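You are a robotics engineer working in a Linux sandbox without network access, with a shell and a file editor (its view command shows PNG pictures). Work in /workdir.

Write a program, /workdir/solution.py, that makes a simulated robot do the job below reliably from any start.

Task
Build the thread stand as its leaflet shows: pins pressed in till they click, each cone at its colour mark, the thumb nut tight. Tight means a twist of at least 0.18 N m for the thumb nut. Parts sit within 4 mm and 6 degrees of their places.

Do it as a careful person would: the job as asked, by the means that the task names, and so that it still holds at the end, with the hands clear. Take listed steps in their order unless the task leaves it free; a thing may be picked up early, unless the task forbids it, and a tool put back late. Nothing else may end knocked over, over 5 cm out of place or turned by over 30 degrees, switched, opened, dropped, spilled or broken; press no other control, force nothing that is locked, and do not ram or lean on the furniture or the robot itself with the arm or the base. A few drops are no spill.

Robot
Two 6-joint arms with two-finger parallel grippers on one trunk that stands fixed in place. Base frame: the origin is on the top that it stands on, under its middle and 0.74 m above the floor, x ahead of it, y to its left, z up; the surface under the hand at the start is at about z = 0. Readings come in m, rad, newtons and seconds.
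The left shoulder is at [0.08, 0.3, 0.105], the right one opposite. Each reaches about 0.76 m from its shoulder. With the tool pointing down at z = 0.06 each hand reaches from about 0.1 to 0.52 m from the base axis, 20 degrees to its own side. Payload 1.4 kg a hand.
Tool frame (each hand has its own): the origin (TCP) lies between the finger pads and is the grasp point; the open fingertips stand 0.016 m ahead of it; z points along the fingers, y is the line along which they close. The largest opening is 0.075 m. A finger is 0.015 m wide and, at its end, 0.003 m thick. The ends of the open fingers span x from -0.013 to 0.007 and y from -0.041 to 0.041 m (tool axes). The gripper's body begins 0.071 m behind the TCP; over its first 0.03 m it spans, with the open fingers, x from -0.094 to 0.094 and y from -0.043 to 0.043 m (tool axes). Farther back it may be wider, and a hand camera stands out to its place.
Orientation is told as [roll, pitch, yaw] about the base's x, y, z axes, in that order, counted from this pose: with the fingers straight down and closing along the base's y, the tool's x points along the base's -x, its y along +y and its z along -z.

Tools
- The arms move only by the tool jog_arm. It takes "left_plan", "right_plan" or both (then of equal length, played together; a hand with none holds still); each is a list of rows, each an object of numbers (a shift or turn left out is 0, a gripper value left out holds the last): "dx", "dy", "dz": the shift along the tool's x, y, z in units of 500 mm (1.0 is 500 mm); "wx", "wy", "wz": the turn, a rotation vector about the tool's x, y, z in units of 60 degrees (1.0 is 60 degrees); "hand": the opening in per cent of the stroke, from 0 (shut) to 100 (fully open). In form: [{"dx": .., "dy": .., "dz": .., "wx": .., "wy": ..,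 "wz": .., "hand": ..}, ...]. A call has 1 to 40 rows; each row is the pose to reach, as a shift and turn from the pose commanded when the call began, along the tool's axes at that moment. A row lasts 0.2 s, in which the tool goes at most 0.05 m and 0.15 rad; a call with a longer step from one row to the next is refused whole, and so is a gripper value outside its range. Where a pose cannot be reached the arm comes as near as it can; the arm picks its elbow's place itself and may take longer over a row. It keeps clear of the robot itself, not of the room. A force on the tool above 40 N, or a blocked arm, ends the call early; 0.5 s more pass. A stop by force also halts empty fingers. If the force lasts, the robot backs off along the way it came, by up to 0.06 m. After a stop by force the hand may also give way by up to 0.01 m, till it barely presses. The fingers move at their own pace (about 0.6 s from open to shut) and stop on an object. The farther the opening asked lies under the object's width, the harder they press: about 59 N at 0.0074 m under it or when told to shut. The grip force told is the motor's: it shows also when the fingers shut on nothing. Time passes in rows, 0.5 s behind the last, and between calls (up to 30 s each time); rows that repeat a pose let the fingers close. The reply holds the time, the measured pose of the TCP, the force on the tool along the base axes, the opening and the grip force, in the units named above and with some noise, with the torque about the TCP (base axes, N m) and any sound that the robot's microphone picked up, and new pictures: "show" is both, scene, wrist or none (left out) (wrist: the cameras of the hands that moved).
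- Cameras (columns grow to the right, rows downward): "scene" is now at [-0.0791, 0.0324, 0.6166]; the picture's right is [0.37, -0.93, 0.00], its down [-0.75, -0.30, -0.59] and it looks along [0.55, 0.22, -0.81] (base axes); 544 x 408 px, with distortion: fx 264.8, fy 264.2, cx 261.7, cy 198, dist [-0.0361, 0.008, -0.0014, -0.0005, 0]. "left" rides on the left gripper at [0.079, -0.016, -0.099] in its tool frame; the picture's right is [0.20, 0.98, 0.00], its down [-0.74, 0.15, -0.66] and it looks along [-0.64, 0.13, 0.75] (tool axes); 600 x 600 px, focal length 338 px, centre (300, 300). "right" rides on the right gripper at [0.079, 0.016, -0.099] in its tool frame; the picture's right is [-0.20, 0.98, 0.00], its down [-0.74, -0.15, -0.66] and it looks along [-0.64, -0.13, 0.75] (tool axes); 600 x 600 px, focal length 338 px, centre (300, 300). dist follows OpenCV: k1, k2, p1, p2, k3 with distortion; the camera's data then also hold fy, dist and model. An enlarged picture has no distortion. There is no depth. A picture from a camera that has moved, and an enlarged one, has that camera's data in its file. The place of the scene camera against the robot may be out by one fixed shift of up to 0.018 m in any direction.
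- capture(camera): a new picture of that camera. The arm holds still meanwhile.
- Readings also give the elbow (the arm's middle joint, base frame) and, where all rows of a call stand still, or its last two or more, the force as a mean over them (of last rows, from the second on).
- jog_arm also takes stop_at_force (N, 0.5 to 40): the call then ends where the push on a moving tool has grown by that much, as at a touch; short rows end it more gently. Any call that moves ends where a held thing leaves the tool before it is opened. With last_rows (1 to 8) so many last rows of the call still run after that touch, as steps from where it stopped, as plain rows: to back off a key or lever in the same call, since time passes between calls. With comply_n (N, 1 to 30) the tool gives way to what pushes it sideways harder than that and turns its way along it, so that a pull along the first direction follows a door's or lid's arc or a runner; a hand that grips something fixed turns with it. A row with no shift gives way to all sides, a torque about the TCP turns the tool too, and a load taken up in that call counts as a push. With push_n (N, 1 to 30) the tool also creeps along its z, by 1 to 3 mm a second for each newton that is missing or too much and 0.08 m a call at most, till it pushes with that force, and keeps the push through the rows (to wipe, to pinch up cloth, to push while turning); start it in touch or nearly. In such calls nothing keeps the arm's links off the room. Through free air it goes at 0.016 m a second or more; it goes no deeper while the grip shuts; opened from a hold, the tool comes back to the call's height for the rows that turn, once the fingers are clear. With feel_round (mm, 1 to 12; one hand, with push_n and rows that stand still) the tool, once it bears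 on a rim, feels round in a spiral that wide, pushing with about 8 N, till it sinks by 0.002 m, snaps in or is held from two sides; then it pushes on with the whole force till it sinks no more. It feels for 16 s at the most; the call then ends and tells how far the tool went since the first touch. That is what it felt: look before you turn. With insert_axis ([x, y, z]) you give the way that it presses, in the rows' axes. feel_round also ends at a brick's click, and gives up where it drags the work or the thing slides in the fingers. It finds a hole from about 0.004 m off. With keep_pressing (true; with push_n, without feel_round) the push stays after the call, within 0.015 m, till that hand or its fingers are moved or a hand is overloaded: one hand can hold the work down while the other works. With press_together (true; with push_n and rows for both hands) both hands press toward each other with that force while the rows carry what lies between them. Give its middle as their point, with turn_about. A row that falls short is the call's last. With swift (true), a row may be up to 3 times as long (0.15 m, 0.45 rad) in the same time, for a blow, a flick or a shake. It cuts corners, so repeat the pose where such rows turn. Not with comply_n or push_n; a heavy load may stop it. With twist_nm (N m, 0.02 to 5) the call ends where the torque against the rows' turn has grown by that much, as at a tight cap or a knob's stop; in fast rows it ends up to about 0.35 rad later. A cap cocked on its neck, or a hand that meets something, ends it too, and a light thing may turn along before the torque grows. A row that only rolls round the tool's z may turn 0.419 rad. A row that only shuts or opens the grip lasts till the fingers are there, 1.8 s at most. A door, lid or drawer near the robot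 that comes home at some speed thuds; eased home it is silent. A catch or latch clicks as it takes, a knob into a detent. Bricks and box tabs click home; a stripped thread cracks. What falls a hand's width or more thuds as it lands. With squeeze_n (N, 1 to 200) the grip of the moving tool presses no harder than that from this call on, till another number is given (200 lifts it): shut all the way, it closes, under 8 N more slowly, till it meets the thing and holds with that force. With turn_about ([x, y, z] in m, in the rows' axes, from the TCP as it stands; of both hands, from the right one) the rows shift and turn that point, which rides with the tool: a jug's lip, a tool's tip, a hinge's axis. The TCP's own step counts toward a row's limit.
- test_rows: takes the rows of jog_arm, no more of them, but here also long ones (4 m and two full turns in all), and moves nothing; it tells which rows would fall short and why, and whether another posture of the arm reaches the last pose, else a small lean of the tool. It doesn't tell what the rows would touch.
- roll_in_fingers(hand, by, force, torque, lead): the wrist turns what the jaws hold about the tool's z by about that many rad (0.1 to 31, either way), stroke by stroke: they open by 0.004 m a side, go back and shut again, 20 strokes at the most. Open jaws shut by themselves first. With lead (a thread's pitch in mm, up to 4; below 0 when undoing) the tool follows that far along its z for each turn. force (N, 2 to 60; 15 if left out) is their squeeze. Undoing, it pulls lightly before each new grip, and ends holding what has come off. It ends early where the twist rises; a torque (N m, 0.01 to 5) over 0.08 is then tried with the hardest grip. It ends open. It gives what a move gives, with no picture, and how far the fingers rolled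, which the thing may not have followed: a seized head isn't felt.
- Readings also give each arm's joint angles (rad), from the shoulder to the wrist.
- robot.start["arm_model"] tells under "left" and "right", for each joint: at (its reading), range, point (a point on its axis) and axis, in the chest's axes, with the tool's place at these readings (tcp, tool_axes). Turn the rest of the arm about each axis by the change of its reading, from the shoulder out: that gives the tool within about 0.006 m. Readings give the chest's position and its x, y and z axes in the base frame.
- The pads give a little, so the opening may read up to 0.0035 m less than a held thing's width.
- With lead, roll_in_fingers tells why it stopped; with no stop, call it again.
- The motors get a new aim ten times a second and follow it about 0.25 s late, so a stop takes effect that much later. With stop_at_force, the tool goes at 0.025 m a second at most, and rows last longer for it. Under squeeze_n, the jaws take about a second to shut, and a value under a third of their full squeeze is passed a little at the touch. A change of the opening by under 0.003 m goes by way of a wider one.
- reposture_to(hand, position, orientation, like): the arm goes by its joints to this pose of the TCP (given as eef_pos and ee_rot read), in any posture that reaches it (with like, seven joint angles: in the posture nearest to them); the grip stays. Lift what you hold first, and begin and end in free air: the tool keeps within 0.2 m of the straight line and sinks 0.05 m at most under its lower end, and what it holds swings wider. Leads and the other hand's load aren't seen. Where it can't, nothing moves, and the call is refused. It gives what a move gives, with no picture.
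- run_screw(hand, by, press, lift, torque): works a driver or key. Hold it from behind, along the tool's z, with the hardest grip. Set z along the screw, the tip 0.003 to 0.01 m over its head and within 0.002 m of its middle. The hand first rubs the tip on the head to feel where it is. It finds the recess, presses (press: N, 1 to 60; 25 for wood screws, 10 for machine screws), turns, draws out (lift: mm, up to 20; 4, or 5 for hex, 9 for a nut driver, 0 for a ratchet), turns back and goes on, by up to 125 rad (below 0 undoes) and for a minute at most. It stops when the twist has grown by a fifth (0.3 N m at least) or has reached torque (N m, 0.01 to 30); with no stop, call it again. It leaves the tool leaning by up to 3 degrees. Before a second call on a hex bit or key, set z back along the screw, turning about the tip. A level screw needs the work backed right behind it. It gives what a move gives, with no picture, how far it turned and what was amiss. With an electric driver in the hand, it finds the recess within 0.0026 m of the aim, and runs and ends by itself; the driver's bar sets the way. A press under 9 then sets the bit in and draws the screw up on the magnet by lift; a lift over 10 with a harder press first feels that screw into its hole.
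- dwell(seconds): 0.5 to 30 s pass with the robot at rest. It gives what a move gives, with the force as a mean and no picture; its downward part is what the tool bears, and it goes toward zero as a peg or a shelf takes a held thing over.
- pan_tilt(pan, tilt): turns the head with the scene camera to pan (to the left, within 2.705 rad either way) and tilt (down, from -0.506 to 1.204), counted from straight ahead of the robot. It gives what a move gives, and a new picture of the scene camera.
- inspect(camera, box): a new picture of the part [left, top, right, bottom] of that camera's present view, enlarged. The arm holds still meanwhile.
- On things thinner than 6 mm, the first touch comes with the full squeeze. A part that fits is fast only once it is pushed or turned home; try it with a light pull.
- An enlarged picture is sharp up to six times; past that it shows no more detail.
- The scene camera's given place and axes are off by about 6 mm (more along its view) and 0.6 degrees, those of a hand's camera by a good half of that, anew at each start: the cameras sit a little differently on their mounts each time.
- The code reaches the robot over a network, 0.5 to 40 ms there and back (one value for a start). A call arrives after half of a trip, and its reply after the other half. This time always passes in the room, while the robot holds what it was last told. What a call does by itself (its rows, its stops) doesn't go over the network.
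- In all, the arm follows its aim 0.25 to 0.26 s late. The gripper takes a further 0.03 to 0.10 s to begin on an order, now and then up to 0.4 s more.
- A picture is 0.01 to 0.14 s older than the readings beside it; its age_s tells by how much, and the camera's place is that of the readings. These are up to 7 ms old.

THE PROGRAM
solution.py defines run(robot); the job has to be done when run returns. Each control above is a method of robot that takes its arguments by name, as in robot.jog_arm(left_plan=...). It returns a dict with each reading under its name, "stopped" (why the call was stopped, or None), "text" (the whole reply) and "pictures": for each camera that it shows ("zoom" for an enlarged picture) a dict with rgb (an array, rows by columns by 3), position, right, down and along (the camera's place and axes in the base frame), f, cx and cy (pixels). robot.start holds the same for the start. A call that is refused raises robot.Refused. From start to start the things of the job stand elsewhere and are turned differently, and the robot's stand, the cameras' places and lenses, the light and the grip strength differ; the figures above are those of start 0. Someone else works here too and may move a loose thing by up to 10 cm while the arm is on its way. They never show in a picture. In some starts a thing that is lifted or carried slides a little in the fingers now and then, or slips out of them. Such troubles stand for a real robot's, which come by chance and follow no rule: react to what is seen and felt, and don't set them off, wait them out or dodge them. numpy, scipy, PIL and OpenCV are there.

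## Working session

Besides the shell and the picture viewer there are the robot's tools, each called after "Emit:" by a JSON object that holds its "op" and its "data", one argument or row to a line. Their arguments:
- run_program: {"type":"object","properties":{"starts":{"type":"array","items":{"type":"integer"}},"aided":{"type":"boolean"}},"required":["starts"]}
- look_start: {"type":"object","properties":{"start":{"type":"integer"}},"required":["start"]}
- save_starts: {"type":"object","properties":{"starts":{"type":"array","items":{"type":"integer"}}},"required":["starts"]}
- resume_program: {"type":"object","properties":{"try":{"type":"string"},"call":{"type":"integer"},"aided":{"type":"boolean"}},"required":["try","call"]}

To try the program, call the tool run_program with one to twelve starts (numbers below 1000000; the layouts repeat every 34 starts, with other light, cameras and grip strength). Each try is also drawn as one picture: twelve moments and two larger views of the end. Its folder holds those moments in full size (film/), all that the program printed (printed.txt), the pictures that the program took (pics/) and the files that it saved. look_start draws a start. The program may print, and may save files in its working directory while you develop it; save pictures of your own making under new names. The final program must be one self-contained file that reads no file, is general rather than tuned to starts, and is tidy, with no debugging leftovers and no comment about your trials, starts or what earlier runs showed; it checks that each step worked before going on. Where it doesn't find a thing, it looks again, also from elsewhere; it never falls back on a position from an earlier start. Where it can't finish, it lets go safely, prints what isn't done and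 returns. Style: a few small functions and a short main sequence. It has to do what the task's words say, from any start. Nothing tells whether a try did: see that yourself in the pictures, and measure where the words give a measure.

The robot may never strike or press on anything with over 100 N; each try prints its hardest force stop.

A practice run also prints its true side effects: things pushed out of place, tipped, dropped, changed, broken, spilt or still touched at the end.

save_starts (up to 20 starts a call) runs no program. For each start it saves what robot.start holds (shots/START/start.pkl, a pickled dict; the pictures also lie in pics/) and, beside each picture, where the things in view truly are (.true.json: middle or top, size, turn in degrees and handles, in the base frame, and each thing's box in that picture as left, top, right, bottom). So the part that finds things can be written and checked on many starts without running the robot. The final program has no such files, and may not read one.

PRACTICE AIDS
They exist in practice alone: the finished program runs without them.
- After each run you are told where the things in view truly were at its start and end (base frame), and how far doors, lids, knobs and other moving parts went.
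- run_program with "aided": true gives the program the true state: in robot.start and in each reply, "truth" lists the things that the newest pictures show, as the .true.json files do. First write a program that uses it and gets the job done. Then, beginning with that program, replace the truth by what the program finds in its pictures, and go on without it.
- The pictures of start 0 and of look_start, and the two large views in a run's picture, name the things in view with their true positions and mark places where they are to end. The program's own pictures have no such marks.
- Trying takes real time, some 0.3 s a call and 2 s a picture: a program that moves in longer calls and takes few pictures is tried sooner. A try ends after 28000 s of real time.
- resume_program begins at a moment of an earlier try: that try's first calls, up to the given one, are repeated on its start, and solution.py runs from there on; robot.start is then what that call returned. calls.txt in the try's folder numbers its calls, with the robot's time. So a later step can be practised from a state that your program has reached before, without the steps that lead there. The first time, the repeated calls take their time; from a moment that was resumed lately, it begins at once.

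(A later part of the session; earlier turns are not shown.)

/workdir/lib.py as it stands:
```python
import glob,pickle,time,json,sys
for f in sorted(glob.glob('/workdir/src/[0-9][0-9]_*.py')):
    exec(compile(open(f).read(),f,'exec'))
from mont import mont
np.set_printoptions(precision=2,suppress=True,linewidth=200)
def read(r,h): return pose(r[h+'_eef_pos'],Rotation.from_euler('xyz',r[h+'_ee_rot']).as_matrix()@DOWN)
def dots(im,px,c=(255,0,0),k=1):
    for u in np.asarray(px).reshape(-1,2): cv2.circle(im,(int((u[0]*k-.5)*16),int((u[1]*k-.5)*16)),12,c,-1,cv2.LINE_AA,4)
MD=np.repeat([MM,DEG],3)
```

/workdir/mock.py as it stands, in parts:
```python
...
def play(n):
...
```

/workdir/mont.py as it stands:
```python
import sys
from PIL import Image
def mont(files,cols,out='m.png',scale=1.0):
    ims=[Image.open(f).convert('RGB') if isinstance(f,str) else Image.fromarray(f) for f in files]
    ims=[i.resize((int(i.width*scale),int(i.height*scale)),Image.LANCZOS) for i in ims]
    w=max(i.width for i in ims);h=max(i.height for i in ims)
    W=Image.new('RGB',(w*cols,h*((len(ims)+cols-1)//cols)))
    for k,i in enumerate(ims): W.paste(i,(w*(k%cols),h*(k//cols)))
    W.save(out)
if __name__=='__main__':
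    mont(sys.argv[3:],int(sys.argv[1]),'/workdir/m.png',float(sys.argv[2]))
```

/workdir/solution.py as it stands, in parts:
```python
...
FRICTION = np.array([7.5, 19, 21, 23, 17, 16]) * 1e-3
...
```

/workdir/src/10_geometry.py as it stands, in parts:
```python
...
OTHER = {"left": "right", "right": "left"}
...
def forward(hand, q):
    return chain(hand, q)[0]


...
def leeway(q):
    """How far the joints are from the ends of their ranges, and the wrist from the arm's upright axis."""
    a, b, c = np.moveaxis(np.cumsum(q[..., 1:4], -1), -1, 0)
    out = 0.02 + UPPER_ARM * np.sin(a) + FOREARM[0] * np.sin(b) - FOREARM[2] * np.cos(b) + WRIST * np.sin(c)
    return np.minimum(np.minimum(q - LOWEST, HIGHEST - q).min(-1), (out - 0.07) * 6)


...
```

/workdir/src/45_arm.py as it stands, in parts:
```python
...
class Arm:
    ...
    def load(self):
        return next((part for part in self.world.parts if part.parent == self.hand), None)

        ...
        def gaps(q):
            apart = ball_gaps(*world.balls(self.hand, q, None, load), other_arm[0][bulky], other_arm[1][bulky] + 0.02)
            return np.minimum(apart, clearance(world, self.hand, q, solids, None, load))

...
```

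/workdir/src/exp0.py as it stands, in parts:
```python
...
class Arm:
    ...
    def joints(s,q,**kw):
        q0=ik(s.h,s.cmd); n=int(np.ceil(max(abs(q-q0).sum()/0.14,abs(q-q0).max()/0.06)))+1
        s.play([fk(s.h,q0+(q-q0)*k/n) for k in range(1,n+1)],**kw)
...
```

```bash
cd /workdir && cat src/25_parts.py src/50_grips.py src/60_handling.py
```

```text
# ---------------------------------------------------------------- the parts' make (lengths in the tables are mm)

# How the inside of an edge differs from its outside: weights on log red, log green, log blue and saturation.
DARK, LIGHT, VIVID, ANY = (-.33, -.33, -.33, 0), (.33, .33, .33, 0), (0, 0, 0, .6), (0, 0, 0, 0)
BRASS, WOOD = (.1, -.2, -.6, 0), (.5, 0, -.6, 0)
THREAD = {"yellow": (.3, .3, -.6, .1), "green": (-.5, .5, 0, .1), "red": (.6, -.6, 0, .1), "blue": (-.5, -.1, .6, .1)}

BASE_TOP, SOCKET_TOP, RACK_TOP, BOARD_TOP = 0.018, 0.035, 0.016, 0.012
HOLES = (-0.13, -0.052, 0.052, 0.13)
MARK_Y = -0.051
RACK_PINS = [(0.035, y, 0.004) for y in (0.05, 0, -0.05, -0.1)]
RACK_MAST, RACK_BAR = (0.11, -0.085, 0.004), (0, 0.102, 0.024)
MAST_SHOULDER, MAST_SQUARE, MAST_TOP = 205, 212, 225


def edge(points, along, inward, shade):
    """Rows of edge points: place, direction along the edge, direction to its inside, and the shade."""
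    rows = np.empty((len(points), 13))
    rows[:, :3], rows[:, 3:6], rows[:, 6:9], rows[:, 9:] = points * MM, along, inward, shade
    return rows


def line_edge(a, b, inward, shade, count):
    return edge(a + np.outer((np.arange(count) + 0.5) / max(count, 1), np.subtract(b, a)), unit(np.subtract(b, a)), inward, shade)


def circle_edge(centre, radius, shade, count, inward=-1, upward=0):
    return edge(centre + radius * ring(count), ring(count)[:, (1, 0, 2)] * (-1, 1, 0), inward * ring(count) + upward * UP, shade)


def oblong_edge(centre, half_x, half_y, shade, count_x, count_y, corner=0):
    rows = []
    for s in (1, -1):
        rows.append(line_edge(np.add(centre, (corner - half_x, s * half_y, 0)),
                              np.add(centre, (half_x - corner, s * half_y, 0)), (0, -s, 0), shade, count_x))
        rows.append(line_edge(np.add(centre, (s * half_x, corner - half_y, 0)),
                              np.add(centre, (s * half_x, half_y - corner, 0)), (-s, 0, 0), shade, count_y))
    return np.vstack(rows)


def turned_outline(eye, profile, shade, step, count=24):
    """Outline of a convex turned body, whose profile lists (z, radius), as seen from the eye."""
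    eye = eye / MM
    full = np.array([(profile[0][0], 0)] + list(profile) + [(profile[-1][0], 0)], float)
    slopes = unit(np.diff(full, axis=0))
    facing = [dz * (ring(count) @ eye - r) - dr * (eye[2] - z) > 0 for (z, r), (dz, dr) in zip(full, slopes)]
    rows = []
    for k, (z, r) in enumerate(profile):
        dz, dr = slopes[k] + slopes[k + 1]
        rows.append(circle_edge(UP * z, r, shade, count, -dz, dr)[facing[k] != facing[k + 1]])
    for (z0, r0), (z1, r1), (dz, dr) in zip(profile, profile[1:], slopes[1:]):
        cosine = (r0 + dr / dz * (eye[2] - z0)) / max(norm(eye[:2]), 1e-6)
        if abs(cosine) < 1:
            for side in (1, -1):
                out = turn(2, heading(eye) + side * np.arccos(cosine))[:, 0]
                rows.append(line_edge(out * r0 + UP * z0, out * r1 + UP * z1, -out, shade, int((z1 - z0) / step) + 1))
    return np.vstack(rows)


def block_outline(eye, centre, half, shade, counts):
    """Outline of a block as seen from the eye."""
    rows, axes = [], np.diag(half).astype(float)
    for k in range(3):
        for a in (axes[k - 1], -axes[k - 1]):
            for b in (axes[k - 2], -axes[k - 2]):
                middle = centre + a + b
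                if ((eye / MM - middle) @ a > 0) != ((eye / MM - middle) @ b > 0):
                    rows.append(line_edge(middle - axes[k], middle + axes[k], -unit(a) - unit(b), shade, counts[k]))
    return np.vstack(rows)


def finger_edges(width):
    """Outline of the open fingers in the tool frame, as their own camera sees it."""
    corners = np.array([(7.4, 11.4, -25.4), (7.4, 7.8, -17.4), (6.8, 5.9, -9.4), (6.7, 2.9, 8.6), (6.9, 1.9, 13),
                        (6.4, 1.2, 14.4), (5.3, -0.25, 14.9), (-4.7, -0.3, 14.9), (-12.1, -0.3, 6.6),
                        (-19, -0.3, -1.4), (-32.8, 0.6, -17.4), (-54, 1.9, -41.4)]) + [0, width / 2 / MM, 0]
    inward = np.repeat([(0, -1, 0), (-1, 0, -1), (0, 1, 0)], [4, 2, 5], axis=0)
    return np.vstack([line_edge(a * side, b * side, to * side, DARK, int(2 + norm(a - b) / 5))
                      for side in ([1, 1, 1], [1, -1, 1]) for a, b, to in zip(corners, corners[1:], inward)])


def base_edges(eye, colour):
    rows = [oblong_edge((0, 0, 35), 8.2, 6.2, DARK, 4, 3)]
    for x in np.array(HOLES) / MM:
        rows += [circle_edge((x, 0, 18), 6.2, DARK, 16), oblong_edge((x, MARK_Y / MM, 18), 20, 10, VIVID, 7, 4)]
    rim = oblong_edge((0, -8, 18), 165, 60, DARK, 20, 6, corner=14)
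    return rows + [rim[((eye - rim[:, :3]) * rim[:, 6:9]).sum(1) > 0.02]]


def rack_edges(eye, colour):
    return [block_outline(eye, (0, 0, 8), (145, 125, 8), WOOD, (30, 26, 0))] + [
        circle_edge((x / MM, y / MM, 16), 6.3, DARK, 10) for x, y, _ in RACK_PINS]


def board_edges(eye, colour):
    return [block_outline(eye, (0, 0, 6), (130, 125, 6), WOOD, (26, 26, 0))]


def pin_edges(eye, colour):
    return [turned_outline(eye, [(0, 5), (1, 6), (12, 6)], DARK, 1.5, 40),
            turned_outline(eye, [(12, 4), (88, 4), (96, 2)], ANY, 3, 0)]


def dish_edges(eye, colour):
    rows = [circle_edge(UP * 13, 29, LIGHT, 56), circle_edge(UP * 13, 26.5, LIGHT, 56, 1)]
    rows = rows if eye[2] - 0.013 > 0.15 * norm(eye) else []
    if eye[2] > 0.45 * norm(eye):
        rows.append(circle_edge(UP * 3, 4.6, DARK, 12))
    return rows + [turned_outline(eye, [(0, 29), (13, 29)], ANY, 4, 40)]


def holder_edges(eye, colour):
    return [turned_outline(eye, [(0, 16.5), (12, 16.3), (40, 11)], DARK, 2, 56)]


def cone_edges(eye, colour):
    rows = [turned_outline(eye, [(6, 22), (9.5, 24.5), (97.5, 18.8), (103, 14)], THREAD[colour], 3, 36),
            circle_edge(UP * 103, 14, THREAD[colour], 20, 1, -1),
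            turned_outline(eye, [(0, 24.5), (2.5, 24.5)], ANY, 4, 32),
            turned_outline(eye, [(100, 14.2), (110, 13.5)], ANY, 4, 20)]
    if eye[2] - 0.11 > 0.1 * norm(eye):
        rows.append(circle_edge(UP * 110, 11, DARK, 20))
    if eye[2] < -0.1 * norm(eye):
        rows.append(circle_edge(UP * 0, 18, DARK, 28))
    return rows


def mast_edges(eye, colour):
    return [block_outline(eye, (0, 0, MAST_SHOULDER / 2), (8, 6, MAST_SHOULDER / 2), ANY, (6, 5, 50)),
            turned_outline(eye, [(MAST_SQUARE, 3), (MAST_TOP - 1, 3), (MAST_TOP, 2)], ANY, 2, 12)]


def bar_edges(eye, colour):
    rows = [block_outline(eye, (0, 0, 4), (136, 9, 4), DARK, (50, 0, 0))]
    for x in np.array(HOLES) / MM:
        rows.append(circle_edge((x, 0, 8 * (eye[2] > 0)), 6, LIGHT, 12 * (abs(eye[2]) > 0.2 * norm(eye))))
    return rows


def nut_edges(eye, colour):
    rows = [turned_outline(eye, [(4, 13.8), (15, 13.8)], BRASS, 2, 56)]
    return rows + [circle_edge(UP * 15, 3, DARK, 20 * (eye[2] > 0.3 * norm(eye)))]


def column(heights, radii):
    return [(0, 0, z, r) for z, r in np.broadcast(heights, radii)]


# For each kind: its edges, the solids that hold it and balls (x, y, z, radius) that fill it.
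KINDS = {
    "base": (base_edges, [block((-165, 165), (-68, 52), (0, 18)), block((-15, 15), (-14, 14), (18, 35))],
             [(x, -8, 10, 60) for x in (-120, 0, 120)]),
    "rack": (rack_edges, [block((-145, 145), (-125, 125), (0, 16))]
             + [block((x - 6, x + 6), (84, 120), (16, 24)) for x in (-90, 90)], column(8, 180)),
    "board": (board_edges, [block((-130, 130), (-125, 125), (0, 12))], column(6, 160)),
    "pin": (pin_edges, [frustum(0, 6, 12, 6), frustum(12, 4, 96, 4)], column(np.linspace(6, 91, 11), 5)),
    "dish": (dish_edges, [frustum(0, 29, 13, 29)], [(x, y, 6.5, 6.5) for x, y, _ in 23 * ring(16)]),
    "holder": (holder_edges, [frustum(0, 16.7, 12, 16.5), frustum(12, 16.5, 40, 11)], [(x, y, 7, 7) for x, y, _ in 11 * ring(8)] + column(28, 14)),
    "cone": (cone_edges, [frustum(0, 25, 98, 18.8), frustum(98, 14.4, 110, 13.6)],
             [(x, y, 9, 9) for x, y, _ in 17 * ring(8)] + column([26, 46, 65, 82, 97], [24, 23, 21.5, 20, 17])),
    "mast": (mast_edges, [block((-8, 8), (-6, 6), (0, MAST_SHOULDER)), frustum(MAST_SHOULDER, 3, MAST_TOP, 3)],
             column(np.linspace(9, 217, 17), 9)),
    "bar": (bar_edges, [block((-142, 142), (-9, 9), (0, 8))],
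            [(x, y, 4, 5) for x in np.linspace(-138, 138, 21) for y in (-5, 5)]),
    "nut": (nut_edges, [frustum(4, 14, 15, 14)], [(x, y, 7.5, 7.5) for x, y, _ in 7 * ring(6)]),
}


class Part:
    """A thing of the job. Its pose is kept in the frame of its parent: the room (None), a hand or another part."""

    def __init__(self, kind, colour=None):
        self.kind, self.colour = kind, colour
        self.name = f"{colour} {kind}" if colour else kind
        self.solids = np.array(KINDS[kind][1])
        self.balls = np.array(KINDS[kind][2], float) * MM
        self.middle = (self.balls[:, :3].min(0) + self.balls[:, :3].max(0)) / 2
        self.size = (norm(self.balls[:, :3] - self.middle, axis=1) + self.balls[:, 3]).max()
        self.parent, self.anchor, self.held_width, self.fitted = None, np.eye(4), 0.0, False

    def edges(self, eye):
        """The edge rows that the part doesn't hide itself, for an eye given in the part's frame."""
        rows = np.vstack(KINDS[self.kind][0](eye, self.colour))
        if self.kind == "dish":
            return rows
        return rows[~hidden(eye, rows[:, :3] + 0.004 * unit(eye - rows[:, :3]), self.solids, -0.001)]


# ---------------------------------------------------------------- choosing how to hold a part

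TIP, PAD = np.array([-0.001, 0, 0.01]), np.array([-0.002, 0, 0.004])
Grip = namedtuple("Grip", "pose width cost taken", defaults=[False])


def grips(place, leans, best_lean, width, cost=0.0, axes=np.eye(3), pad=TIP):
    """Tool poses in a part's frame, with the pads about a place (mm) and the fingers leaning by these degrees."""
    return [Grip(pose(np.multiply(place, MM), axes @ turn(1, -lean * DEG) @ DOWN) @ pose(-pad), width * MM,
                 cost + min(((lean - best_lean) / 45) ** 2, 2)) for lean in leans]


def all_round(step):
    return [*range(-180, -60, 20), *range(-60, 61, step), *range(80, 180, 20)]


GRIPS = {
    "pin": grips(68 * UP, range(-30, 76, 10), 25, 8, pad=PAD) + grips(40 * UP, all_round(30), 25, 8, 3),
    "dish": grips(11.5 * UP, all_round(12), 25, 58),
    "holder": grips(11.5 * UP, all_round(12), 20, 33),
    "cone": grips(80 * UP, range(-84, 85, 12), 25, 40) + grips(50 * UP, all_round(15), 0, 44, 0.6),
    "mast": [grip for width, axes in ((12, np.eye(3)), (16, turn(2, np.pi / 2)))
             for height, cost, pad in ((170, 0, PAD), (140, 0.2, PAD), (95, 1, TIP))
             for grip in grips(height * UP, range(-108, 109, 12), 50, width, cost, axes, pad)],
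    "bar": [grip for x, cost in ((0, 0), (-35, 0.3), (-70, 1.5), (70, 2.5))
            for grip in grips((x, 0, 3), range(-32, 49, 8), 25, 18, cost)]
           + [grip for x, cost in ((28, 0), (-60, 1.5)) for side in (1, -1)
              for grip in grips((x, 0, 4), range(-30, 31, 15), 0, 8, cost, turn(0, side * np.pi / 2), PAD)],
    "nut": grips(11.5 * UP, all_round(15) + [22, 38, 70], 30, 28),
}
SPINS = {"mast": 2, "bar": 2}
SQUEEZE = {"pin": 200, "dish": 25, "holder": 30, "cone": 30, "mast": 200, "bar": 200, "nut": 200}
TAKING_GAP, NARROW_GAP, LEAVING_GAP, LIFT, BACK_OFF = 0.024, 0.009, 0.014, 0.035, 0.045


def backed(T, length=BACK_OFF):
    """The tool drawn back from a grip."""
    return shifted(T, length * unit(0.35 * (UP - T[..., 2:3, 1] * T[..., :3, 1]) - T[..., :3, 2]))


def spins(part, count=24):
    """The turns about its axis that leave a part looking the same."""
    count = SPINS.get(part.kind, count)
    return spin(np.arange(count) * 2 * np.pi / count)


def posture_costs(q, least_room=0.045):
    """What it costs to go through a few postures (first axis), for many such runs."""
    room = leeway(q).min(0)
    return np.where(room > least_room, 0.04 / np.maximum(room - 0.02, 0.01) + (q[0, ..., 4:] ** 2) @ [0.4, 0.12], np.inf)


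def hold_costs(world, part, hand, tools, grip, gap, rise, solids, watched=None):
    """What each of these tool poses costs: the fingers, opened by a gap, must get in or out, and the part must rise."""
    q = world.belief.motors(hand, np.array([tools, backed(tools, BACK_OFF / 2), backed(tools),
                                            shifted(tools, UP * rise / 2), shifted(tools, UP * rise)]))
    least_room, least_gap = (0.015, -0.003) if grip.taken else (0.06, 0.0005)
    costs = posture_costs(q, least_room)
    at = np.flatnonzero(np.isfinite(costs))
    if len(at):
        with_part = np.concatenate([solids, placed(part.solids, tools[0] @ inv(grip.pose))])
        opened = clearance(world, hand, q[:3, at].reshape(-1, 6), with_part, min(grip.width + gap, STROKE))
        risen = clearance(world, hand, q[3:, at].reshape(-1, 6), solids, grip.width)
        gaps = np.r_[opened, risen].reshape(5, -1)
        costs[at] += np.where(gaps.min(0) > least_gap, grip.cost + (0.002 / np.maximum(gaps, 0.001)).sum(0), np.inf)
        if watched is not None:
            centres, radii = world.balls(hand, q[4, at], grip.width)
            costs[at] += 0.8 * (sight_gap(world.camera("scene")[:3, 3], watched[None], centres, radii)[:, 0] < 0.006)
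    return costs


def choices(world, part, hand, anew=False):
    """The grip that a hand has on a part, or those with which it may take it anew."""
    if part.parent == hand and not anew:
        return [Grip(inv(world.belief.own(part)), part.held_width + 0.002, 0, True)]
    return GRIPS[part.kind]


def ways_to_hold(world, part, hand, T, gap, rise, watched=None, anew=False):
    """For each grip of a part that is at T, or turned in a way that looks the same: the least cost and its tool pose."""
    turned, solids, ways = T @ spins(part), world.solids(hand, part), []
    for grip in choices(world, part, hand, anew):
        costs = hold_costs(world, part, hand, turned @ grip.pose, grip, gap, rise, solids, watched)
        ways.append((costs.min(), turned[costs.argmin()] @ grip.pose))
    return [np.array(column) for column in zip(*ways)]


# ---------------------------------------------------------------- taking parts

def lost(world, part):
    """Strikes a part from those that are known, and gives the failure to raise."""
    if part.parent in SIDE:
        world.add(part, world.where(part), [20] * 6)
    world.lose(part)
    return Failed(f"the {part.name} is not where it was")


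def straying(world, part):
    """Covariance of a move that a part may have made unseen: slid in the fingers, or pushed over the table."""
    if part.parent in SIDE:
        return spread([4, 0.4, 4, 1, 7, 1], inv(world.belief.own(part)) @ pose(PAD))
    level = pose(part.middle, world.where(part)[:3, :3].T)
    return None if part.fitted else spread([7, 7, 3, 3, 3, 5] if part.kind in GRIPS else [5, 5, 0, 0, 0, 2], level)


def stack(part):
    """A part after those that carry it."""
    return stack(part.parent) + [part] if isinstance(part, Part) else []


def sight(world, camera, part, beside=None, place=None, radius=None):
    """Measures a part, one beside it and those that carry them in a new picture. Gives the shares of their edges found."""
    view = world.look(camera, world.middle(part) if place is None else place, radius or part.size + 0.035)
    return {each: world.measure(view, each, straying(world, each)) for each in stack(beside) + stack(part)}


def seen(world, hand, part):
    return any((sight(world, camera, part)[part] or 0) >= 0.5 for camera in (hand, "scene"))


def grasp(world, arm, part, grip, gap):
    """Shuts the fingers on a part, which they centre and square, and checks that they hold it."""
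    T = inv(arm.tool) @ world.where(part)
    arm.shut(SQUEEZE[part.kind])
    if not -0.0055 < arm.width - grip.width < 0.004:
        arm.withdraw(gap + max(grip.width - arm.width, 0))
        raise Failed(f"the fingers missed the {part.name}")
    turns = spins(part, 360)
    errors = six(T @ turns @ grip.pose)
    anchor = nudge(errors[norm(errors[:, 3:], axis=1).argmin()] * [1, 0, 1, 0, 1, 0]) @ inv(grip.pose)
    world.belief.put(part, anchor, [1.5, 0.6, 1.5, 0.8, 2, 0.8], arm.hand, inv(anchor) @ pose(PAD))
    part.held_width, part.fitted = arm.width, False


def check_hold(world, arm, part):
    if arm.width < min(part.held_width - 0.003, 0.7 * part.held_width):
        raise lost(world, part)


def reach_for(world, arm, part, tool, opening):
    """Brings the open fingers round a part by sight. Tells False if the part is not where the reach was planned for."""
    held = inv(world.where(part)) @ tool
    arm.travel(arm.motors(backed(tool)), opening)
    for _ in range(3):
        if not seen(world, arm.hand, part):
            raise Failed(f"the {part.name} can't be seen") if part.parent in SIDE else lost(world, part)
        goal = world.where(part) @ held
        move = six(inv(tool) @ goal)
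        if part.parent not in SIDE and (norm(move[:3]) > 0.008 or norm(move[3:]) > 8 * DEG):
            return False
        arm.approach(backed(goal, 0.038), backed(goal, 0.02), 0.1)
        if seen(world, arm.hand, part) and norm(arm.miss(backed(world.where(part) @ held, 0.02))) < 0.008:
            arm.slide(world.where(part) @ held, 0.08, learn=False)
            if norm(arm.miss(world.where(part) @ held)) < 0.0035:
                return True
        arm.slide(backed(goal))
    raise Failed(f"the fingers don't get round the {part.name}")


def lift_of(world, part):
    """How far a part must rise to be free, as it may sit on a pin or the mast, or in the socket."""
    low = world.where(part)[:3, 3]
    tops = [point(world.where(spike), 2 * spike.middle) for spike in world.all("pin") + world.all("mast") if spike.fitted]
    tops.append(point(world.where(world.base), SOCKET_TOP * UP))
    return max([LIFT] + [top[2] - low[2] + 0.02 for top in tops if norm((top - low)[:2]) < 0.015])


def ways_to_take(world, part, hand):
    """For each grip: the cost of taking a part with it, the tool's pose, and the gap that the open fingers leave."""
    if part.parent in SIDE:
        return np.array([0 if part.parent == hand else np.inf]), None, None
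    ways = [ways_to_hold(world, part, hand, world.where(part), gap, lift_of(world, part)) for gap in (TAKING_GAP, NARROW_GAP)]
    narrow = ways[1][0] + 2 < ways[0][0]
    return (np.where(narrow, ways[1][0] + 2, ways[0][0]), np.where(narrow[:, None, None], ways[1][1], ways[0][1]),
            np.where(narrow, NARROW_GAP, TAKING_GAP))


def take(world, hand, part, later_costs):
    """Picks a part up with the grip that costs least, now and later."""
    arm = use(world, hand)
    for _ in range(4):
        if part.parent == hand:
            return
        costs, tools, gaps = ways_to_take(world, part, hand)
        best = (costs + later_costs).argmin()
        grip, rise = GRIPS[part.kind][best], lift_of(world, part)
        if not np.isfinite((costs + later_costs)[best]):
            break
        if reach_for(world, arm, part, tools[best], grip.width + gaps[best]):
            grasp(world, arm, part, grip, gaps[best])
            arm.slide(shifted(arm.tool, rise * UP), 0.15, learn=False)
            check_hold(world, arm, part)
            sight(world, hand, part)
            return
    raise Failed(f"found no way to take the {part.name}")


# ---------------------------------------------------------------- changing the grip: by the table, or from hand to hand

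def resting_places(world, part, hand, wanted):
    """Free places for a part, from which a hand can take it with a wanted grip, each with the cost of that."""
    spots = np.random.default_rng(0).permutation(np.mgrid[0.1:0.39:0.02, -0.6:0.61:0.02, 0:1].reshape(3, -1).T)
    spots[:, 2] = ground(world, spots)
    level = (ground(world, spots[:, None] + (part.size + 0.012) * ring(12)) == spots[:, 2:]).all(1)
    room = distance(spots + 0.005 * UP, world.solids(part, *world.all("rack"), *world.all("board")))
    far = norm((spots[:, None] - [shoulder(hand), shoulder(OTHER[hand])])[..., :2], axis=-1)
    merit = np.minimum(room, 0.11) - 0.3 * abs(far - 0.36).mean(1) - 9 * (~level | (room < part.size + 0.02) | (far[:, 0] > 0.58))
    picked = []
    while len(picked) < 8 and merit.max() > -1:
        picked.append(spots[merit.argmax()])
        merit[norm(spots - picked[-1], axis=1) < 0.09] = -9
    flat = [T for T in stances(part) if tilt(T) < 0.1 or abs(tilt(T) - 1.65) < 0.15]
    for poses in ([shifted(flat[0], spot) for spot in picked], [shifted(T, spot) for T in flat[1::len(flat) // 7 + 1] for spot in picked[:4]]):
        yield [(retaking_cost(world, part, T, wanted), T) for T in poses]


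def retaking_cost(world, part, T, wanted):
    return min((ways_to_hold(world, part, hand, T, TAKING_GAP, LIFT, anew=True)[0] + wanted[hand]).min()
               if np.isfinite(wanted[hand]).any() else np.inf for hand in SIDE)


def ways_to_put(world, part, hand, places):
    """For each grip: the least cost of putting a part at one of some places, and the tool's pose."""
    costs, tools = zip(*(ways_to_hold(world, part, hand, T, LEAVING_GAP, LIFT) for _, T in places))
    costs = np.array(costs) + [[cost] for cost, _ in places]
    return costs.min(0), np.array(tools)[costs.argmin(0), np.arange(costs.shape[1])]


def put_down(world, arm, part, places):
    costs, tools = ways_to_put(world, part, arm.hand, places)
    if not np.isfinite(costs[0]):
        raise Failed(f"found no place for the {part.name}")
    place = tools[0] @ world.belief.own(part)
    arm.travel(arm.motors(shifted(tools[0], LIFT * UP)))
    check_hold(world, arm, part)
    sight(world, arm.hand, part)
    sight(world, "scene", part)
    tool = place @ inv(world.belief.own(part))
    arm.approach(shifted(tool, 0.03 * UP), shifted(tool, 0.014 * UP), 0.1)
    arm.slide(shifted(tool, -0.003 * UP), 0.06, learn=False)
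    check_hold(world, arm, part)
    world.add(part, place, [4, 4, 1, 1, 1, 5])
    arm.withdraw(LEAVING_GAP)
    if not seen(world, arm.hand, part):
        raise lost(world, part)


def by_table(world, part, hand, wanted):
    """Puts a part where it can be taken with a wanted grip. Tells False if there is no such way."""
    for places in resting_places(world, part, hand, wanted):
        places = [place for place in places if np.isfinite(place[0])]
        costs = ways_to_put(world, part, hand, places)[0] if places else np.inf
        if np.isfinite(costs + ways_to_take(world, part, hand)[0]).any():
            take(world, hand, part, costs)
            put_down(world, world.arms[hand], part, places)
            return True
    return False


def meetings(world, part, hand, wanted):
    """For each grip of the giving hand, the ways to hand a part over: cost, its pose, the taker's grip and tool."""
    random, other = np.random.default_rng(0), OTHER[hand]
    poses = nudge(random.normal([0.26, 0, 0.26, 0, 0, 0], [0.05, 0.07, 0.05, 0.9, 0.9, 0], (3000, 6)))
    poses = poses @ spin(random.uniform(-np.pi, np.pi, 3000)) @ pose(-part.middle)
    points = carry(poses, part.balls[:, :3])
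    poses = poses[np.minimum(distance(points, world.solids(part)), points[..., 2]).min(1) > 0.06]

    def costs_of(side, held):
        return posture_costs(inverse(side, np.array([poses @ held, backed(poses @ held)])), 0.2)

    def balls_of(side, held, width):
        balls = hand_balls(side, width)
        return carry(held, balls[:, :3]), balls[:, 3]

    takers = [(GRIPS[part.kind][k], held, wanted[k] + costs_of(other, held) + 0.4 * tilt(poses) ** 2)
              for k in np.argsort(wanted)[:10] if np.isfinite(wanted[k]) for held in spins(part, 8) @ GRIPS[part.kind][k].pose]
    for grip in choices(world, part, hand):
        giving, giver, ways = costs_of(hand, grip.pose), balls_of(hand, grip.pose, grip.width + LEAVING_GAP / 2), []
        for taking, held, costs in takers:
            gap = min(ball_gaps(*giver, *balls_of(other, held, taking.width + more)) for more in (0, TAKING_GAP))
            ways += [(giving[m] + costs[m] + 0.012 / gap, poses[m], taking, held) for m in np.argsort(giving + costs)[:3]
                     if gap > 0.005 and np.isfinite(giving[m] + costs[m])]
        yield sorted(ways, key=lambda way: way[0])


def by_hand(world, part, hand, wanted):
    """Passes a part to the other hand, which takes it with a wanted grip. Tells False if there is no such way."""
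    giver, taker = world.arms[hand], world.arms[OTHER[hand]]
    costs = np.array([ways[0][0] if ways else np.inf for ways in meetings(world, part, hand, wanted[taker.hand])])
    if not np.isfinite(costs + ways_to_take(world, part, hand)[0]).any():
        return False
    take(world, hand, part, costs)
    for _, T, grip, held in next(meetings(world, part, hand, wanted[taker.hand])):
        q = {hand: giver.motors(T @ inv(world.belief.own(part))), taker.hand: taker.motors(T @ held)}
        (ours, our_radii), (theirs, their_radii) = (world.balls(side, q[side]) for side in q)
        apart = min(ball_gaps(ours[:LINKS], LINK_RADII, theirs, their_radii), ball_gaps(theirs[:LINKS], LINK_RADII, ours, our_radii))
        if min(apart, *(clearance(world, side, q[side][None], world.solids(side, part))[0] for side in q)) > 0.025:
            giver.travel(q[hand])
            check_hold(world, giver, part)
            sight(world, hand, part)
            reach_for(world, taker, part, world.where(part) @ held, grip.width + TAKING_GAP)
            grasp(world, taker, part, grip, TAKING_GAP)
            giver.withdraw(LEAVING_GAP)
            check_hold(world, taker, part)
            sight(world, taker.hand, part)
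            return True
    raise Failed(f"found no place to hand the {part.name} over")
```

```bash
cd /workdir && cat src/70_fitting.py src/80_main.py mock.py
```

```text
# ---------------------------------------------------------------- fitting parts

# The leaflet's steps: what carries each part, and the heights (mm) on that at which it sits and first meets it.
STEPS = {"pin": ("base", 7, 18), "dish": ("pin", 11, 96), "holder": ("pin", 14, 96), "cone": ("pin", 14, 96),
         "mast": ("base", 5, 35), "bar": ("mast", MAST_SHOULDER, MAST_TOP), "nut": ("mast", MAST_SHOULDER + 8, MAST_TOP)}
HOVER = 0.028


class Seat:
    """The place of one part on the stand."""

    def __init__(self, world, kind, support, x=0.0, colour=None):
        self.world, self.support, self.name = world, support, Part(kind, colour).name
        self.local, self.depth = pose((x, 0, STEPS[kind][1] * MM)), (STEPS[kind][2] - STEPS[kind][1]) * MM
        self.let_go_at = 0.008 if kind == "holder" else 0.0

    def at(self, height=0.0):
        return self.world.where(self.support) @ self.local @ pose(height * UP)

    def offset(self, part):
        return (inv(self.at()) @ self.world.where(part))[:3, 3]

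    def holds(self, part):
        T = inv(self.at()) @ self.world.where(part)
        turned = abs(wrap(heading(T[:3, 0]), np.pi)) if part.kind in SPINS else 0
        return norm(point(T, part.middle) - part.middle) < 0.004 and max(tilt(T), turned) < 5 * DEG

    @property
    def filled(self):
        return any(part.fitted and part.name == self.name and norm(self.offset(part)) < 0.02 for part in self.world.parts)

    def ways(self, part, hand, anew=False):
        """For each grip: the cost of fitting a part with it, and the tool's pose when it lets go."""
        if part.kind == "nut":
            return ways_to_turn(self.world, part, hand, self.at(0.006), self.depth + 0.012, anew)[:2]
        return ways_to_hold(self.world, part, hand, self.at(self.let_go_at), LEAVING_GAP, self.depth - self.let_go_at + 0.02,
                            self.at(self.depth)[:3, 3], anew)


class Fitting:
    """Takes a held part to its seat."""

    def __init__(self, world, part, seat):
        self.world, self.part, self.seat, self.arm = world, part, seat, use(world, part.parent)
        costs, tools = seat.ways(part, self.arm.hand)
        if not np.isfinite(costs[0]):
            raise Failed(f"the {part.name} can't be fitted as it is held")
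        self.turned = pose(R=(inv(seat.at()) @ tools[0] @ world.belief.own(part))[:3, :3])
        self.aside = np.zeros(3)

    def tool_at(self, height):
        return shifted(self.seat.at(height), self.aside) @ self.turned @ inv(self.world.belief.own(self.part))

    @property
    def height(self):
        return self.seat.offset(self.part)[2]

    def look(self, *cameras):
        """Measures the part and its seat together."""
        check_hold(self.world, self.arm, self.part)
        place = self.seat.at(self.seat.depth)[:3, 3]
        shares = [sight(self.world, camera, self.part, self.seat.support, place, 0.075) for camera in cameras]
        on_base = [each[self.world.base] for each in shares if each[self.world.base] is not None]
        if len(on_base) > 1 and max(on_base) < 0.4:
            raise lost(self.world, self.world.base)

    def push(self, force):
        self.arm.push(self.tool_at(self.height - 0.001), -force * UP, self.world.belief.own(self.part)[:3, 3])

    def hover(self):
        heights = self.seat.depth + np.linspace(HOVER, 0.016, 5)
        q = self.world.belief.motors(self.arm.hand, np.array([self.tool_at(height) for height in heights]))
        self.arm.travel(self.arm.motors(self.tool_at(heights[np.minimum(leeway(q), 0.04).argmax()])))
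        self.look(self.arm.hand, "scene")

    def aim(self, deeper):
        """Lines the part up just over its seat, then comes down the same way, and deeper."""
        arm, depth = self.arm, self.seat.depth
        for _ in range(3):
            arm.approach(self.tool_at(depth + 0.018), self.tool_at(depth + 0.007))
            self.look(arm.hand, "scene")
            if norm(arm.miss(self.tool_at(depth + 0.007), self.world.belief.own(self.part)[:3, 3])[:2]) < 0.0025:
                break
        arm.approach(self.tool_at(depth + 0.014), self.tool_at(depth - deeper), learn=False)

    def enter(self):
        """Gets the part started on its seat; after a miss it tries a little to one side or another."""
        for aside in np.vstack([np.zeros((2, 3)), 0.0012 * ring(4), 0.0024 * ring(6)]):
            self.aside = aside
            self.aim(0.009)
            if self.height > self.seat.depth - 0.007:
                self.push(3)
            self.look(self.arm.hand)
            if self.height < self.seat.depth - 0.0055 and norm(self.seat.offset(self.part)[:2]) < 0.005:
                self.aside = np.zeros(3)
                return
            self.arm.slide(shifted(self.arm.tool, 0.018 * UP), 0.1, learn=False)
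        raise Failed(f"the {self.part.name} doesn't go on")

    def lower(self):
        """Takes the part down as far as it goes, and a pin on till it clicks."""
        self.arm.heard = ""
        self.arm.slide(self.tool_at(self.seat.let_go_at - 0.001), 0.12, learn=False)
        for force in (3, 8, 12, 16, 20) if self.part.kind in ("pin", "mast") else (3, 6):
            if "snap" in self.arm.heard if self.part.kind == "pin" else self.height < self.seat.let_go_at + 0.002:
                return
            self.push(force)
        if self.part.kind == "pin" and "snap" not in self.arm.heard:
            raise Failed("the pin doesn't click")

    def let_go(self):
        """Leaves the part, and checks that it sits in its place."""
        world, part, seat = self.world, self.part, self.seat
        world.add(part, seat.local @ self.turned, [1, 1, 3, 1.5, 1.5, 2], seat.support)
        self.arm.withdraw(LEAVING_GAP)
        if not seen(world, self.arm.hand, part):
            raise lost(world, part)
        if not seat.holds(part):
            raise Failed(f"the {part.name} doesn't sit in its place")
        part.fitted = True


def ways_to_turn(world, nut, hand, T, rise, anew=False):
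    """For each grip on the nut: the cost, the tool's pose where the longest clockwise stroke begins, and its angle."""
    turned, solids, ways = T @ spins(nut, 36)[::-1], world.solids(hand, nut), []
    for grip in choices(world, nut, hand, anew):
        costs = hold_costs(world, nut, hand, turned @ grip.pose, grip, LEAVING_GAP, rise, solids)
        counts = np.isfinite(np.cumsum([np.roll(costs, -k)[:19] for k in range(36)], axis=1)).sum(1)
        sweep = (counts.max() - 1) * 10 * DEG
        ways.append((grip.cost + 6 / sweep if sweep > 0.5 else np.inf, turned[counts.argmax()] @ grip.pose, sweep))
    return [np.array(column) for column in zip(*ways)]


def screw_on(fitting):
    raise Failed("todo")


def fit(world, part, seat):
    fitting = Fitting(world, part, seat)
    fitting.hover()
    if part.kind == "nut":
        screw_on(fitting)
    else:
        fitting.enter()
        fitting.lower()
    fitting.let_go()


# ---------------------------------------------------------------- the job

ANY_GRIP = {hand: np.zeros(1) for hand in SIDE}


def get_ready(world):
    """Finds everything, and shows the base to both hands' cameras, which tells how the arms' readings are off."""
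    for hand, arm in world.arms.items():
        world.measure_fingers(world.view(hand, world.pictures[hand]))
        arm.relax()
        raised = pose(arm.tool[:3, 3] + 0.05 * UP, turn(1, -0.2) @ arm.tool[:3, :3])
        arm.follow(([world.belief.motors(hand, raised), TUCKED, PARKED[hand]], 0.8), learn=False)
    search(world)
    if world.base not in world.parts:
        raise Failed("the base is nowhere to be seen")
    for hand, side in SIDE.items():
        use(world, hand).travel(TUCKED + [heading(world.middle(world.base) - shoulder(hand)) - 0.4 * side, 0, 0, 0, 0, 0])
        view = world.look(hand)
        world.measure_fingers(view)
        for slab in [world.base] + world.all("rack") + world.all("board"):
            world.measure(view, slab)


def read_marks(world):
    """The colour of the mark beside each of the base's holes."""
    park(world)
    view = world.look("scene", world.middle(world.base), 0.18)
    world.measure(view, world.base, straying(world, world.base))
    T = inv(world.belief.camera(view)) @ world.where(world.base)
    patch = np.mgrid[-0.016:0.017:0.004, -0.007:0.008:0.002, 0:1].reshape(3, -1).T
    shares = [[painted(view.colours(view.pixels(carry(T, patch + (x, MARK_Y, BASE_TOP)))), colour).mean() for colour in THREAD]
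              for x in HOLES]
    holes, colours = linear_sum_assignment(shares, maximize=True)
    if np.sort(np.array(shares)[holes, colours])[1] < 0.2:
        raise Failed("the colour marks can't be read")
    return [list(THREAD)[k] for k in colours]


def seats_for(world, kind):
    """The seats of a step, those first that lie farthest from the arm that is nearest to its parts."""
    supports = [part for part in world.all(STEPS[kind][0]) if part.fitted or part is world.base]
    supports.sort(key=lambda support: world.belief.own(support)[0, 3])
    colours = read_marks(world) if kind == "cone" else [None] * len(supports)
    seats = [Seat(world, kind, support, x, colour) for support, colour in zip(supports, colours)
             for x in (HOLES if kind == "pin" else [0])]
    hand = "left" if sum(world.middle(part)[1] for part in world.all(kind)) > 0 else "right"
    return sorted(seats, key=lambda seat: -norm(seat.at()[:3, 3] - shoulder(hand)))


def change_grip(world, taking, wanted):
    """Brings one of some parts a step nearer to a wanted grip; taking has the costs for each part and hand."""
    for part, hand in sorted(taking, key=lambda key: taking[key].min()):
        means = (by_hand, by_table) if part.kind in ("pin", "mast", "bar") else (by_table, by_hand)
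        if np.isfinite(taking[part, hand]).any() and any(way(world, part, hand, wanted) for way in means):
            return
    raise Failed(f"found no way to bring the {part.name}")


def advance(world, seat):
    """Does the next thing toward filling a seat: clears the base, changes the grip on a part, or fits one."""
    loose = [part for part in world.parts if part.kind in GRIPS and not part.fitted]
    first = [part for part in loose if part.parent in SIDE] or [part for part in loose if ground(world, world.middle(part)) == BASE_TOP]
    parts = first[:1] or [part for part in loose if part.name == seat.name]
    if not parts:
        raise Failed(f"no {seat.name} is to be seen")
    taking = {(part, hand): ways_to_take(world, part, hand)[0] for part in parts for hand in SIDE}
    if parts[0].name != seat.name:
        return change_grip(world, taking, ANY_GRIP)
    fitting = {hand: seat.ways(parts[0], hand)[0] for hand in SIDE}
    part, hand = min(taking, key=lambda key: (taking[key] + fitting[key[1]]).min())
    if not np.isfinite(taking[part, hand] + fitting[hand]).any():
        return change_grip(world, taking, {hand: seat.ways(part, hand, anew=True)[0] for hand in SIDE})
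    take(world, hand, part, fitting[hand])
    fit(world, part, seat)


def get_clear(world):
    """Frees the hands from what they were at: a held part rises, and empty fingers open and draw back."""
    for arm in world.arms.values():
        with suppress(Failed):
            if arm.load:
                check_hold(world, arm, arm.load)
                if lift_of(world, arm.load) > LIFT or world.where(arm.load)[2, 3] < LIFT:
                    arm.slide(shifted(arm.tool, lift_of(world, arm.load) * UP), 0.12, learn=False)
        with suppress(Failed):
            if not arm.load and clearance(world, arm.hand, arm.q[None], world.solids(arm.hand))[0] < 0.008:
                arm.withdraw(LEAVING_GAP)


def do_step(world, kind):
    seats, troubles = seats_for(world, kind), 0
    for _ in range(8 + 4 * len(seats)):
        try:
            search(world)
            advance(world, seats[0])
        except Failed as trouble:
            print(f"Trouble with the {seats[0].name}: {trouble}.")
            get_clear(world)
            troubles += 1
            if troubles % 3 == 0:
                seats.append(seats.pop(0))
        seats = [seat for seat in seats if not seat.filled]
        if not seats:
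            return
    raise Failed(f"the {seats[0].name} could not be fitted")


def stand_back(world):
    """Puts down what the hands still hold, and parks them."""
    for arm in world.arms.values():
        with suppress(Failed):
            if arm.load:
                by_table(world, arm.load, arm.hand, ANY_GRIP)
    with suppress(Failed):
        park(world)


def run(robot):
    world = World(robot)
    try:
        get_ready(world)
        for kind in STEPS:
            do_step(world, kind)
    except Failed as trouble:
        print(f"Giving up: {trouble}.")
    stand_back(world)
    undone = [part.name for kind in STEPS for part in world.kit if part.kind == kind and not part.fitted]
    print("Not fitted: " + ", ".join(undone) + "." if undone else "The thread stand is built.")
# kinematic stand-in for the robot: checks planning on the true layouts
import lib,lay,copy,traceback,io,contextlib
from lib import *
from s1 import NAMES
class Mock:
    class Refused(Exception): pass
    def __init__(s,n):
        s.start=pickle.load(open(f'shots/{n}/start.pkl','rb'));s.T={h:read_pose(s.start,h) for h in SIDE};s.w={h:.075 for h in SIDE};s.t=0;s.want=0
    def rep(s):
        r=dict(stopped=None,heard='snap')
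        for h in SIDE: r[h+'_eef_pos']=s.T[h][:3,3];r[h+'_ee_rot']=Rotation.from_matrix(s.T[h][:3,:3]@DOWN).as_euler('xyz');r[h+'_grip_width']=s.w[h]
        return r
    def reposture_to(s,**k): return s.rep()
    def jog_arm(s,**k):
        for h in SIDE:
            for r in k.get(h+'_plan',[])[-1:]:
                s.t+=.5+.2*len(k[h+'_plan']);s.T[h]=s.T[h]@nudge(np.array([r.get(a,0) for a in('dx','dy','dz','wx','wy','wz')])*np.repeat([.5,60*DEG],3))
                if 'hand' in r: s.w[h]=r['hand']*.00075 or s.want-.002
        return s.rep()
def truth(n):
    T={(t['name'],tuple(t['centre'])):t for t in lay.things(n)}
    for f in glob.glob(f'runs/*_start{n}/out.pkl'):
        o=pickle.load(open(f,'rb'))
        for t in o.get('truth',[]) if isinstance(o,dict) else []:
            if not any(k[0]==t['name'] and norm(np.subtract(k[1],t['centre']))<.02 for k in T): T[t['name'],tuple(t['centre'])]=t
    return list(T.values())
def setup(n):
    R=Mock(n);W=World(R);T=truth(n);rng=np.random.default_rng(n);nm=lambda t:NAMES.get(t['name'],t['name'].replace('thread ',''))
    m=[t for t in T if nm(t)=='mast'][0]['centre'];ry=m[1]+.085;rx=m[0]-.11;e=[.1]*6;K=lambda k:[p for p in W.kit if p.name==k and p not in W.parts][0]
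    rack=W.add(K('rack'),pose((rx,ry,0)),e);W.add(K('board'),pose((rx,ry+.65,0)),e)
    b=[t for t in T if nm(t)=='base'][0];W.add(W.base,pose([*b['centre'][:2],0],turn(2,b['yaw']*DEG))@pose((0,.008,0)),e)
    for p in RACK_PINS: W.add(K('pin'),pose(p),e,rack)
    W.add(K('mast'),pose(RACK_MAST,turn(2,np.pi/2)),e,rack);W.add(K('bar'),pose(RACK_BAR),e,rack)
    for t in T:
        if nm(t).split()[-1] in('cone','dish','holder','nut'):
            p=K(nm(t));Rm=turn(2,t['yaw']*DEG)@turn(0,t['tilt']*DEG*SIGN)
            W.add(p,pose(t['centre'],Rm)@pose(-p.middle),e)
    for p in missing(W):
        for k in range(999):
            c=np.array([rx,ry+.65,0])+rng.normal(size=3)*[.025,.025,0] if p.kind=='nut' else np.array([rng.uniform(.15,.5),ry+rng.uniform(-.2,.2),0]) if p.kind=='holder' else np.array([rng.uniform(.3,.52),ry+rng.uniform(.6,.85),0])
            c[2]=ground(W,c)
            if distance(c+.008*UP,W.solids(*W.all('board'),rack))>.035 and (ground(W,c+.02*ring(8))==c[2]).all(): break
        W.add(p,pose(c),e)
    for h,a in W.arms.items(): R.T[h]=forward(h,PARKED[h]);W.note(R.rep());a.command=a.q.copy();a.leads={1:0*FRICTION,-1:0*FRICTION}
    return R,W
import os;SIGN=int(os.environ.get('SIGN',1))
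def play(n):
    R,W=setup(n);ev=[]
    lib.sight=lambda w,c,p,b=None,*a:{e:1. for e in stack(b)+stack(p)}
    lib.read_marks=lambda w:list(THREAD);lib.screw_on=lambda f:(f.enter(),f.lower(),ev.append('sweep%.0f'%(ways_to_turn(W,f.part,f.arm.hand,f.seat.at(),.01)[2][0]/DEG)))
    def g(w,a,p,grip,gap): R.want=grip.width;ev.append(a.hand[0].upper()+(p.colour[0] if p.colour else p.kind[0]).lower()+'%.0f'%(np.arctan2(-grip.pose[2,0],-grip.pose[2,2])/DEG)+'n'*bool(gap<.01));return grasp(w,a,p,grip,gap)
    lib.grasp=g;lib.put_down=lambda *a:(put_down(*a),ev.append('PUT'));lib.by_hand=lambda *a:by_hand(*a) and not ev.append('HAND')
    t0=time.time();out=io.StringIO()
    for k in STEPS:
        try:
            with contextlib.redirect_stdout(out): do_step(W,k)
        except Failed as e: ev.append('GIVEUP');break
    print(n,'%.0f/%.0fs'%(time.time()-t0,R.t),' '.join(ev),list(dict.fromkeys(l[17:] for l in out.getvalue().splitlines())) or '',flush=True);return W
if __name__=='__main__':
    FRICTION*=1e-3
    for n in sys.argv[1:]:
        try: play(int(n))
        except Exception: print(n,traceback.format_exc()[-700:])
```

```bash
cd /workdir && export OMP_NUM_THREADS=1 OPENBLAS_NUM_THREADS=1 && cat lib.py && cat > r1.py <<'E'
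import mock,lib
from mock import *
FRICTION*=1e-3
r0=lib.route
def rr(world,hand,start,goal,gaps):
    try: return r0(world,hand,start,goal,gaps)
    except Failed:
        a=world.arms[hand]
        print(hand,a.load and a.load.name,start.round(2),goal.round(2),gaps(np.array([start,goal])).round(3),leeway(np.array([start,goal])).round(2),forward(hand,start)[:3,3].round(3),forward(hand,goal)[:3,3].round(3),a.width,world.joints[OTHER[hand]].round(2),file=sys.stderr);raise SystemExit
lib.route=rr
play(int(sys.argv[1]))
E
echo 1 4 7 9 11 14 | xargs -P2 -n1 python3 r1.py
```

```text
import glob,pickle,time,json,sys
for f in sorted(glob.glob('/workdir/src/[0-9][0-9]_*.py')):
    exec(compile(open(f).read(),f,'exec'))
from mont import mont
np.set_printoptions(precision=2,suppress=True,linewidth=200)
def read(r,h): return pose(r[h+'_eef_pos'],Rotation.from_euler('xyz',r[h+'_ee_rot']).as_matrix()@DOWN)
def dots(im,px,c=(255,0,0),k=1):
    for u in np.asarray(px).reshape(-1,2): cv2.circle(im,(int((u[0]*k-.5)*16),int((u[1]*k-.5)*16)),12,c,-1,cv2.LINE_AA,4)
MD=np.repeat([MM,DEG],3)left None [-0.38  0.5   1.31  1.12  0.03 -0.15] [-0.97  0.77  0.97  1.18 -0.02  0.08] [0.02 0.01] [0.41 0.35] [0.44 0.15 0.09] [ 0.32 -0.08  0.07] 0.04700000000000001 [ 0.5  -0.7   1.62  0.5  -0.   -1.5 ]
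left None [-0.13 -0.47  2.28  1.24  0.19 -1.1 ] [-1.34  0.79  0.95  0.99  0.14 -0.35] [0.02 0.01] [0.3 0.5] [0.21 0.27 0.09] [ 0.19 -0.2   0.07] 0.04700000000000001 [ 0.5  -0.7   1.62  0.5  -0.   -1.5 ]
right None [ 0.53 -0.64  2.47  1.14  0.62 -1.28] [ 0.5  -0.7   1.62  0.5   0.   -1.5 ] [0.02 0.09] [0.35 0.07] [ 0.15 -0.17  0.08] [ 0.3  -0.22  0.54] 0.07200000000000001 [-0.5  -0.7   1.62  0.5   0.    1.5 ]
right None [ 1.38  0.25  1.64  1.03  0.03 -0.11] [ 0.5  -0.7   1.62  0.5   0.   -1.5 ] [0.02 0.09] [0.5  0.07] [0.12 0.04 0.1 ] [ 0.3  -0.22  0.54] 0.04700000000000001 [-0.5  -0.7   1.62  0.5   0.    1.5 ]
left None [-0.5   0.07  1.9   0.75  0.03 -0.07] [-0.5  -0.7   1.62  0.5   0.    1.5 ] [0.02 0.09] [0.78 0.07] [0.36 0.14 0.09] [0.3  0.22 0.54] 0.04700000000000001 [ 0.5  -0.7   1.62  0.5  -0.   -1.5 ]
right None [ 0.8   0.54  1.24  1.14 -0.    0.04] [-0.6  -0.51  2.41  1.12  0.16 -0.94] [0.02 0.01] [0.39 0.41] [0.35 0.   0.1 ] [ 0.18 -0.39  0.07] 0.04700000000000001 [-0.5  -0.7   1.62  0.5  -0.    1.5 ]
```

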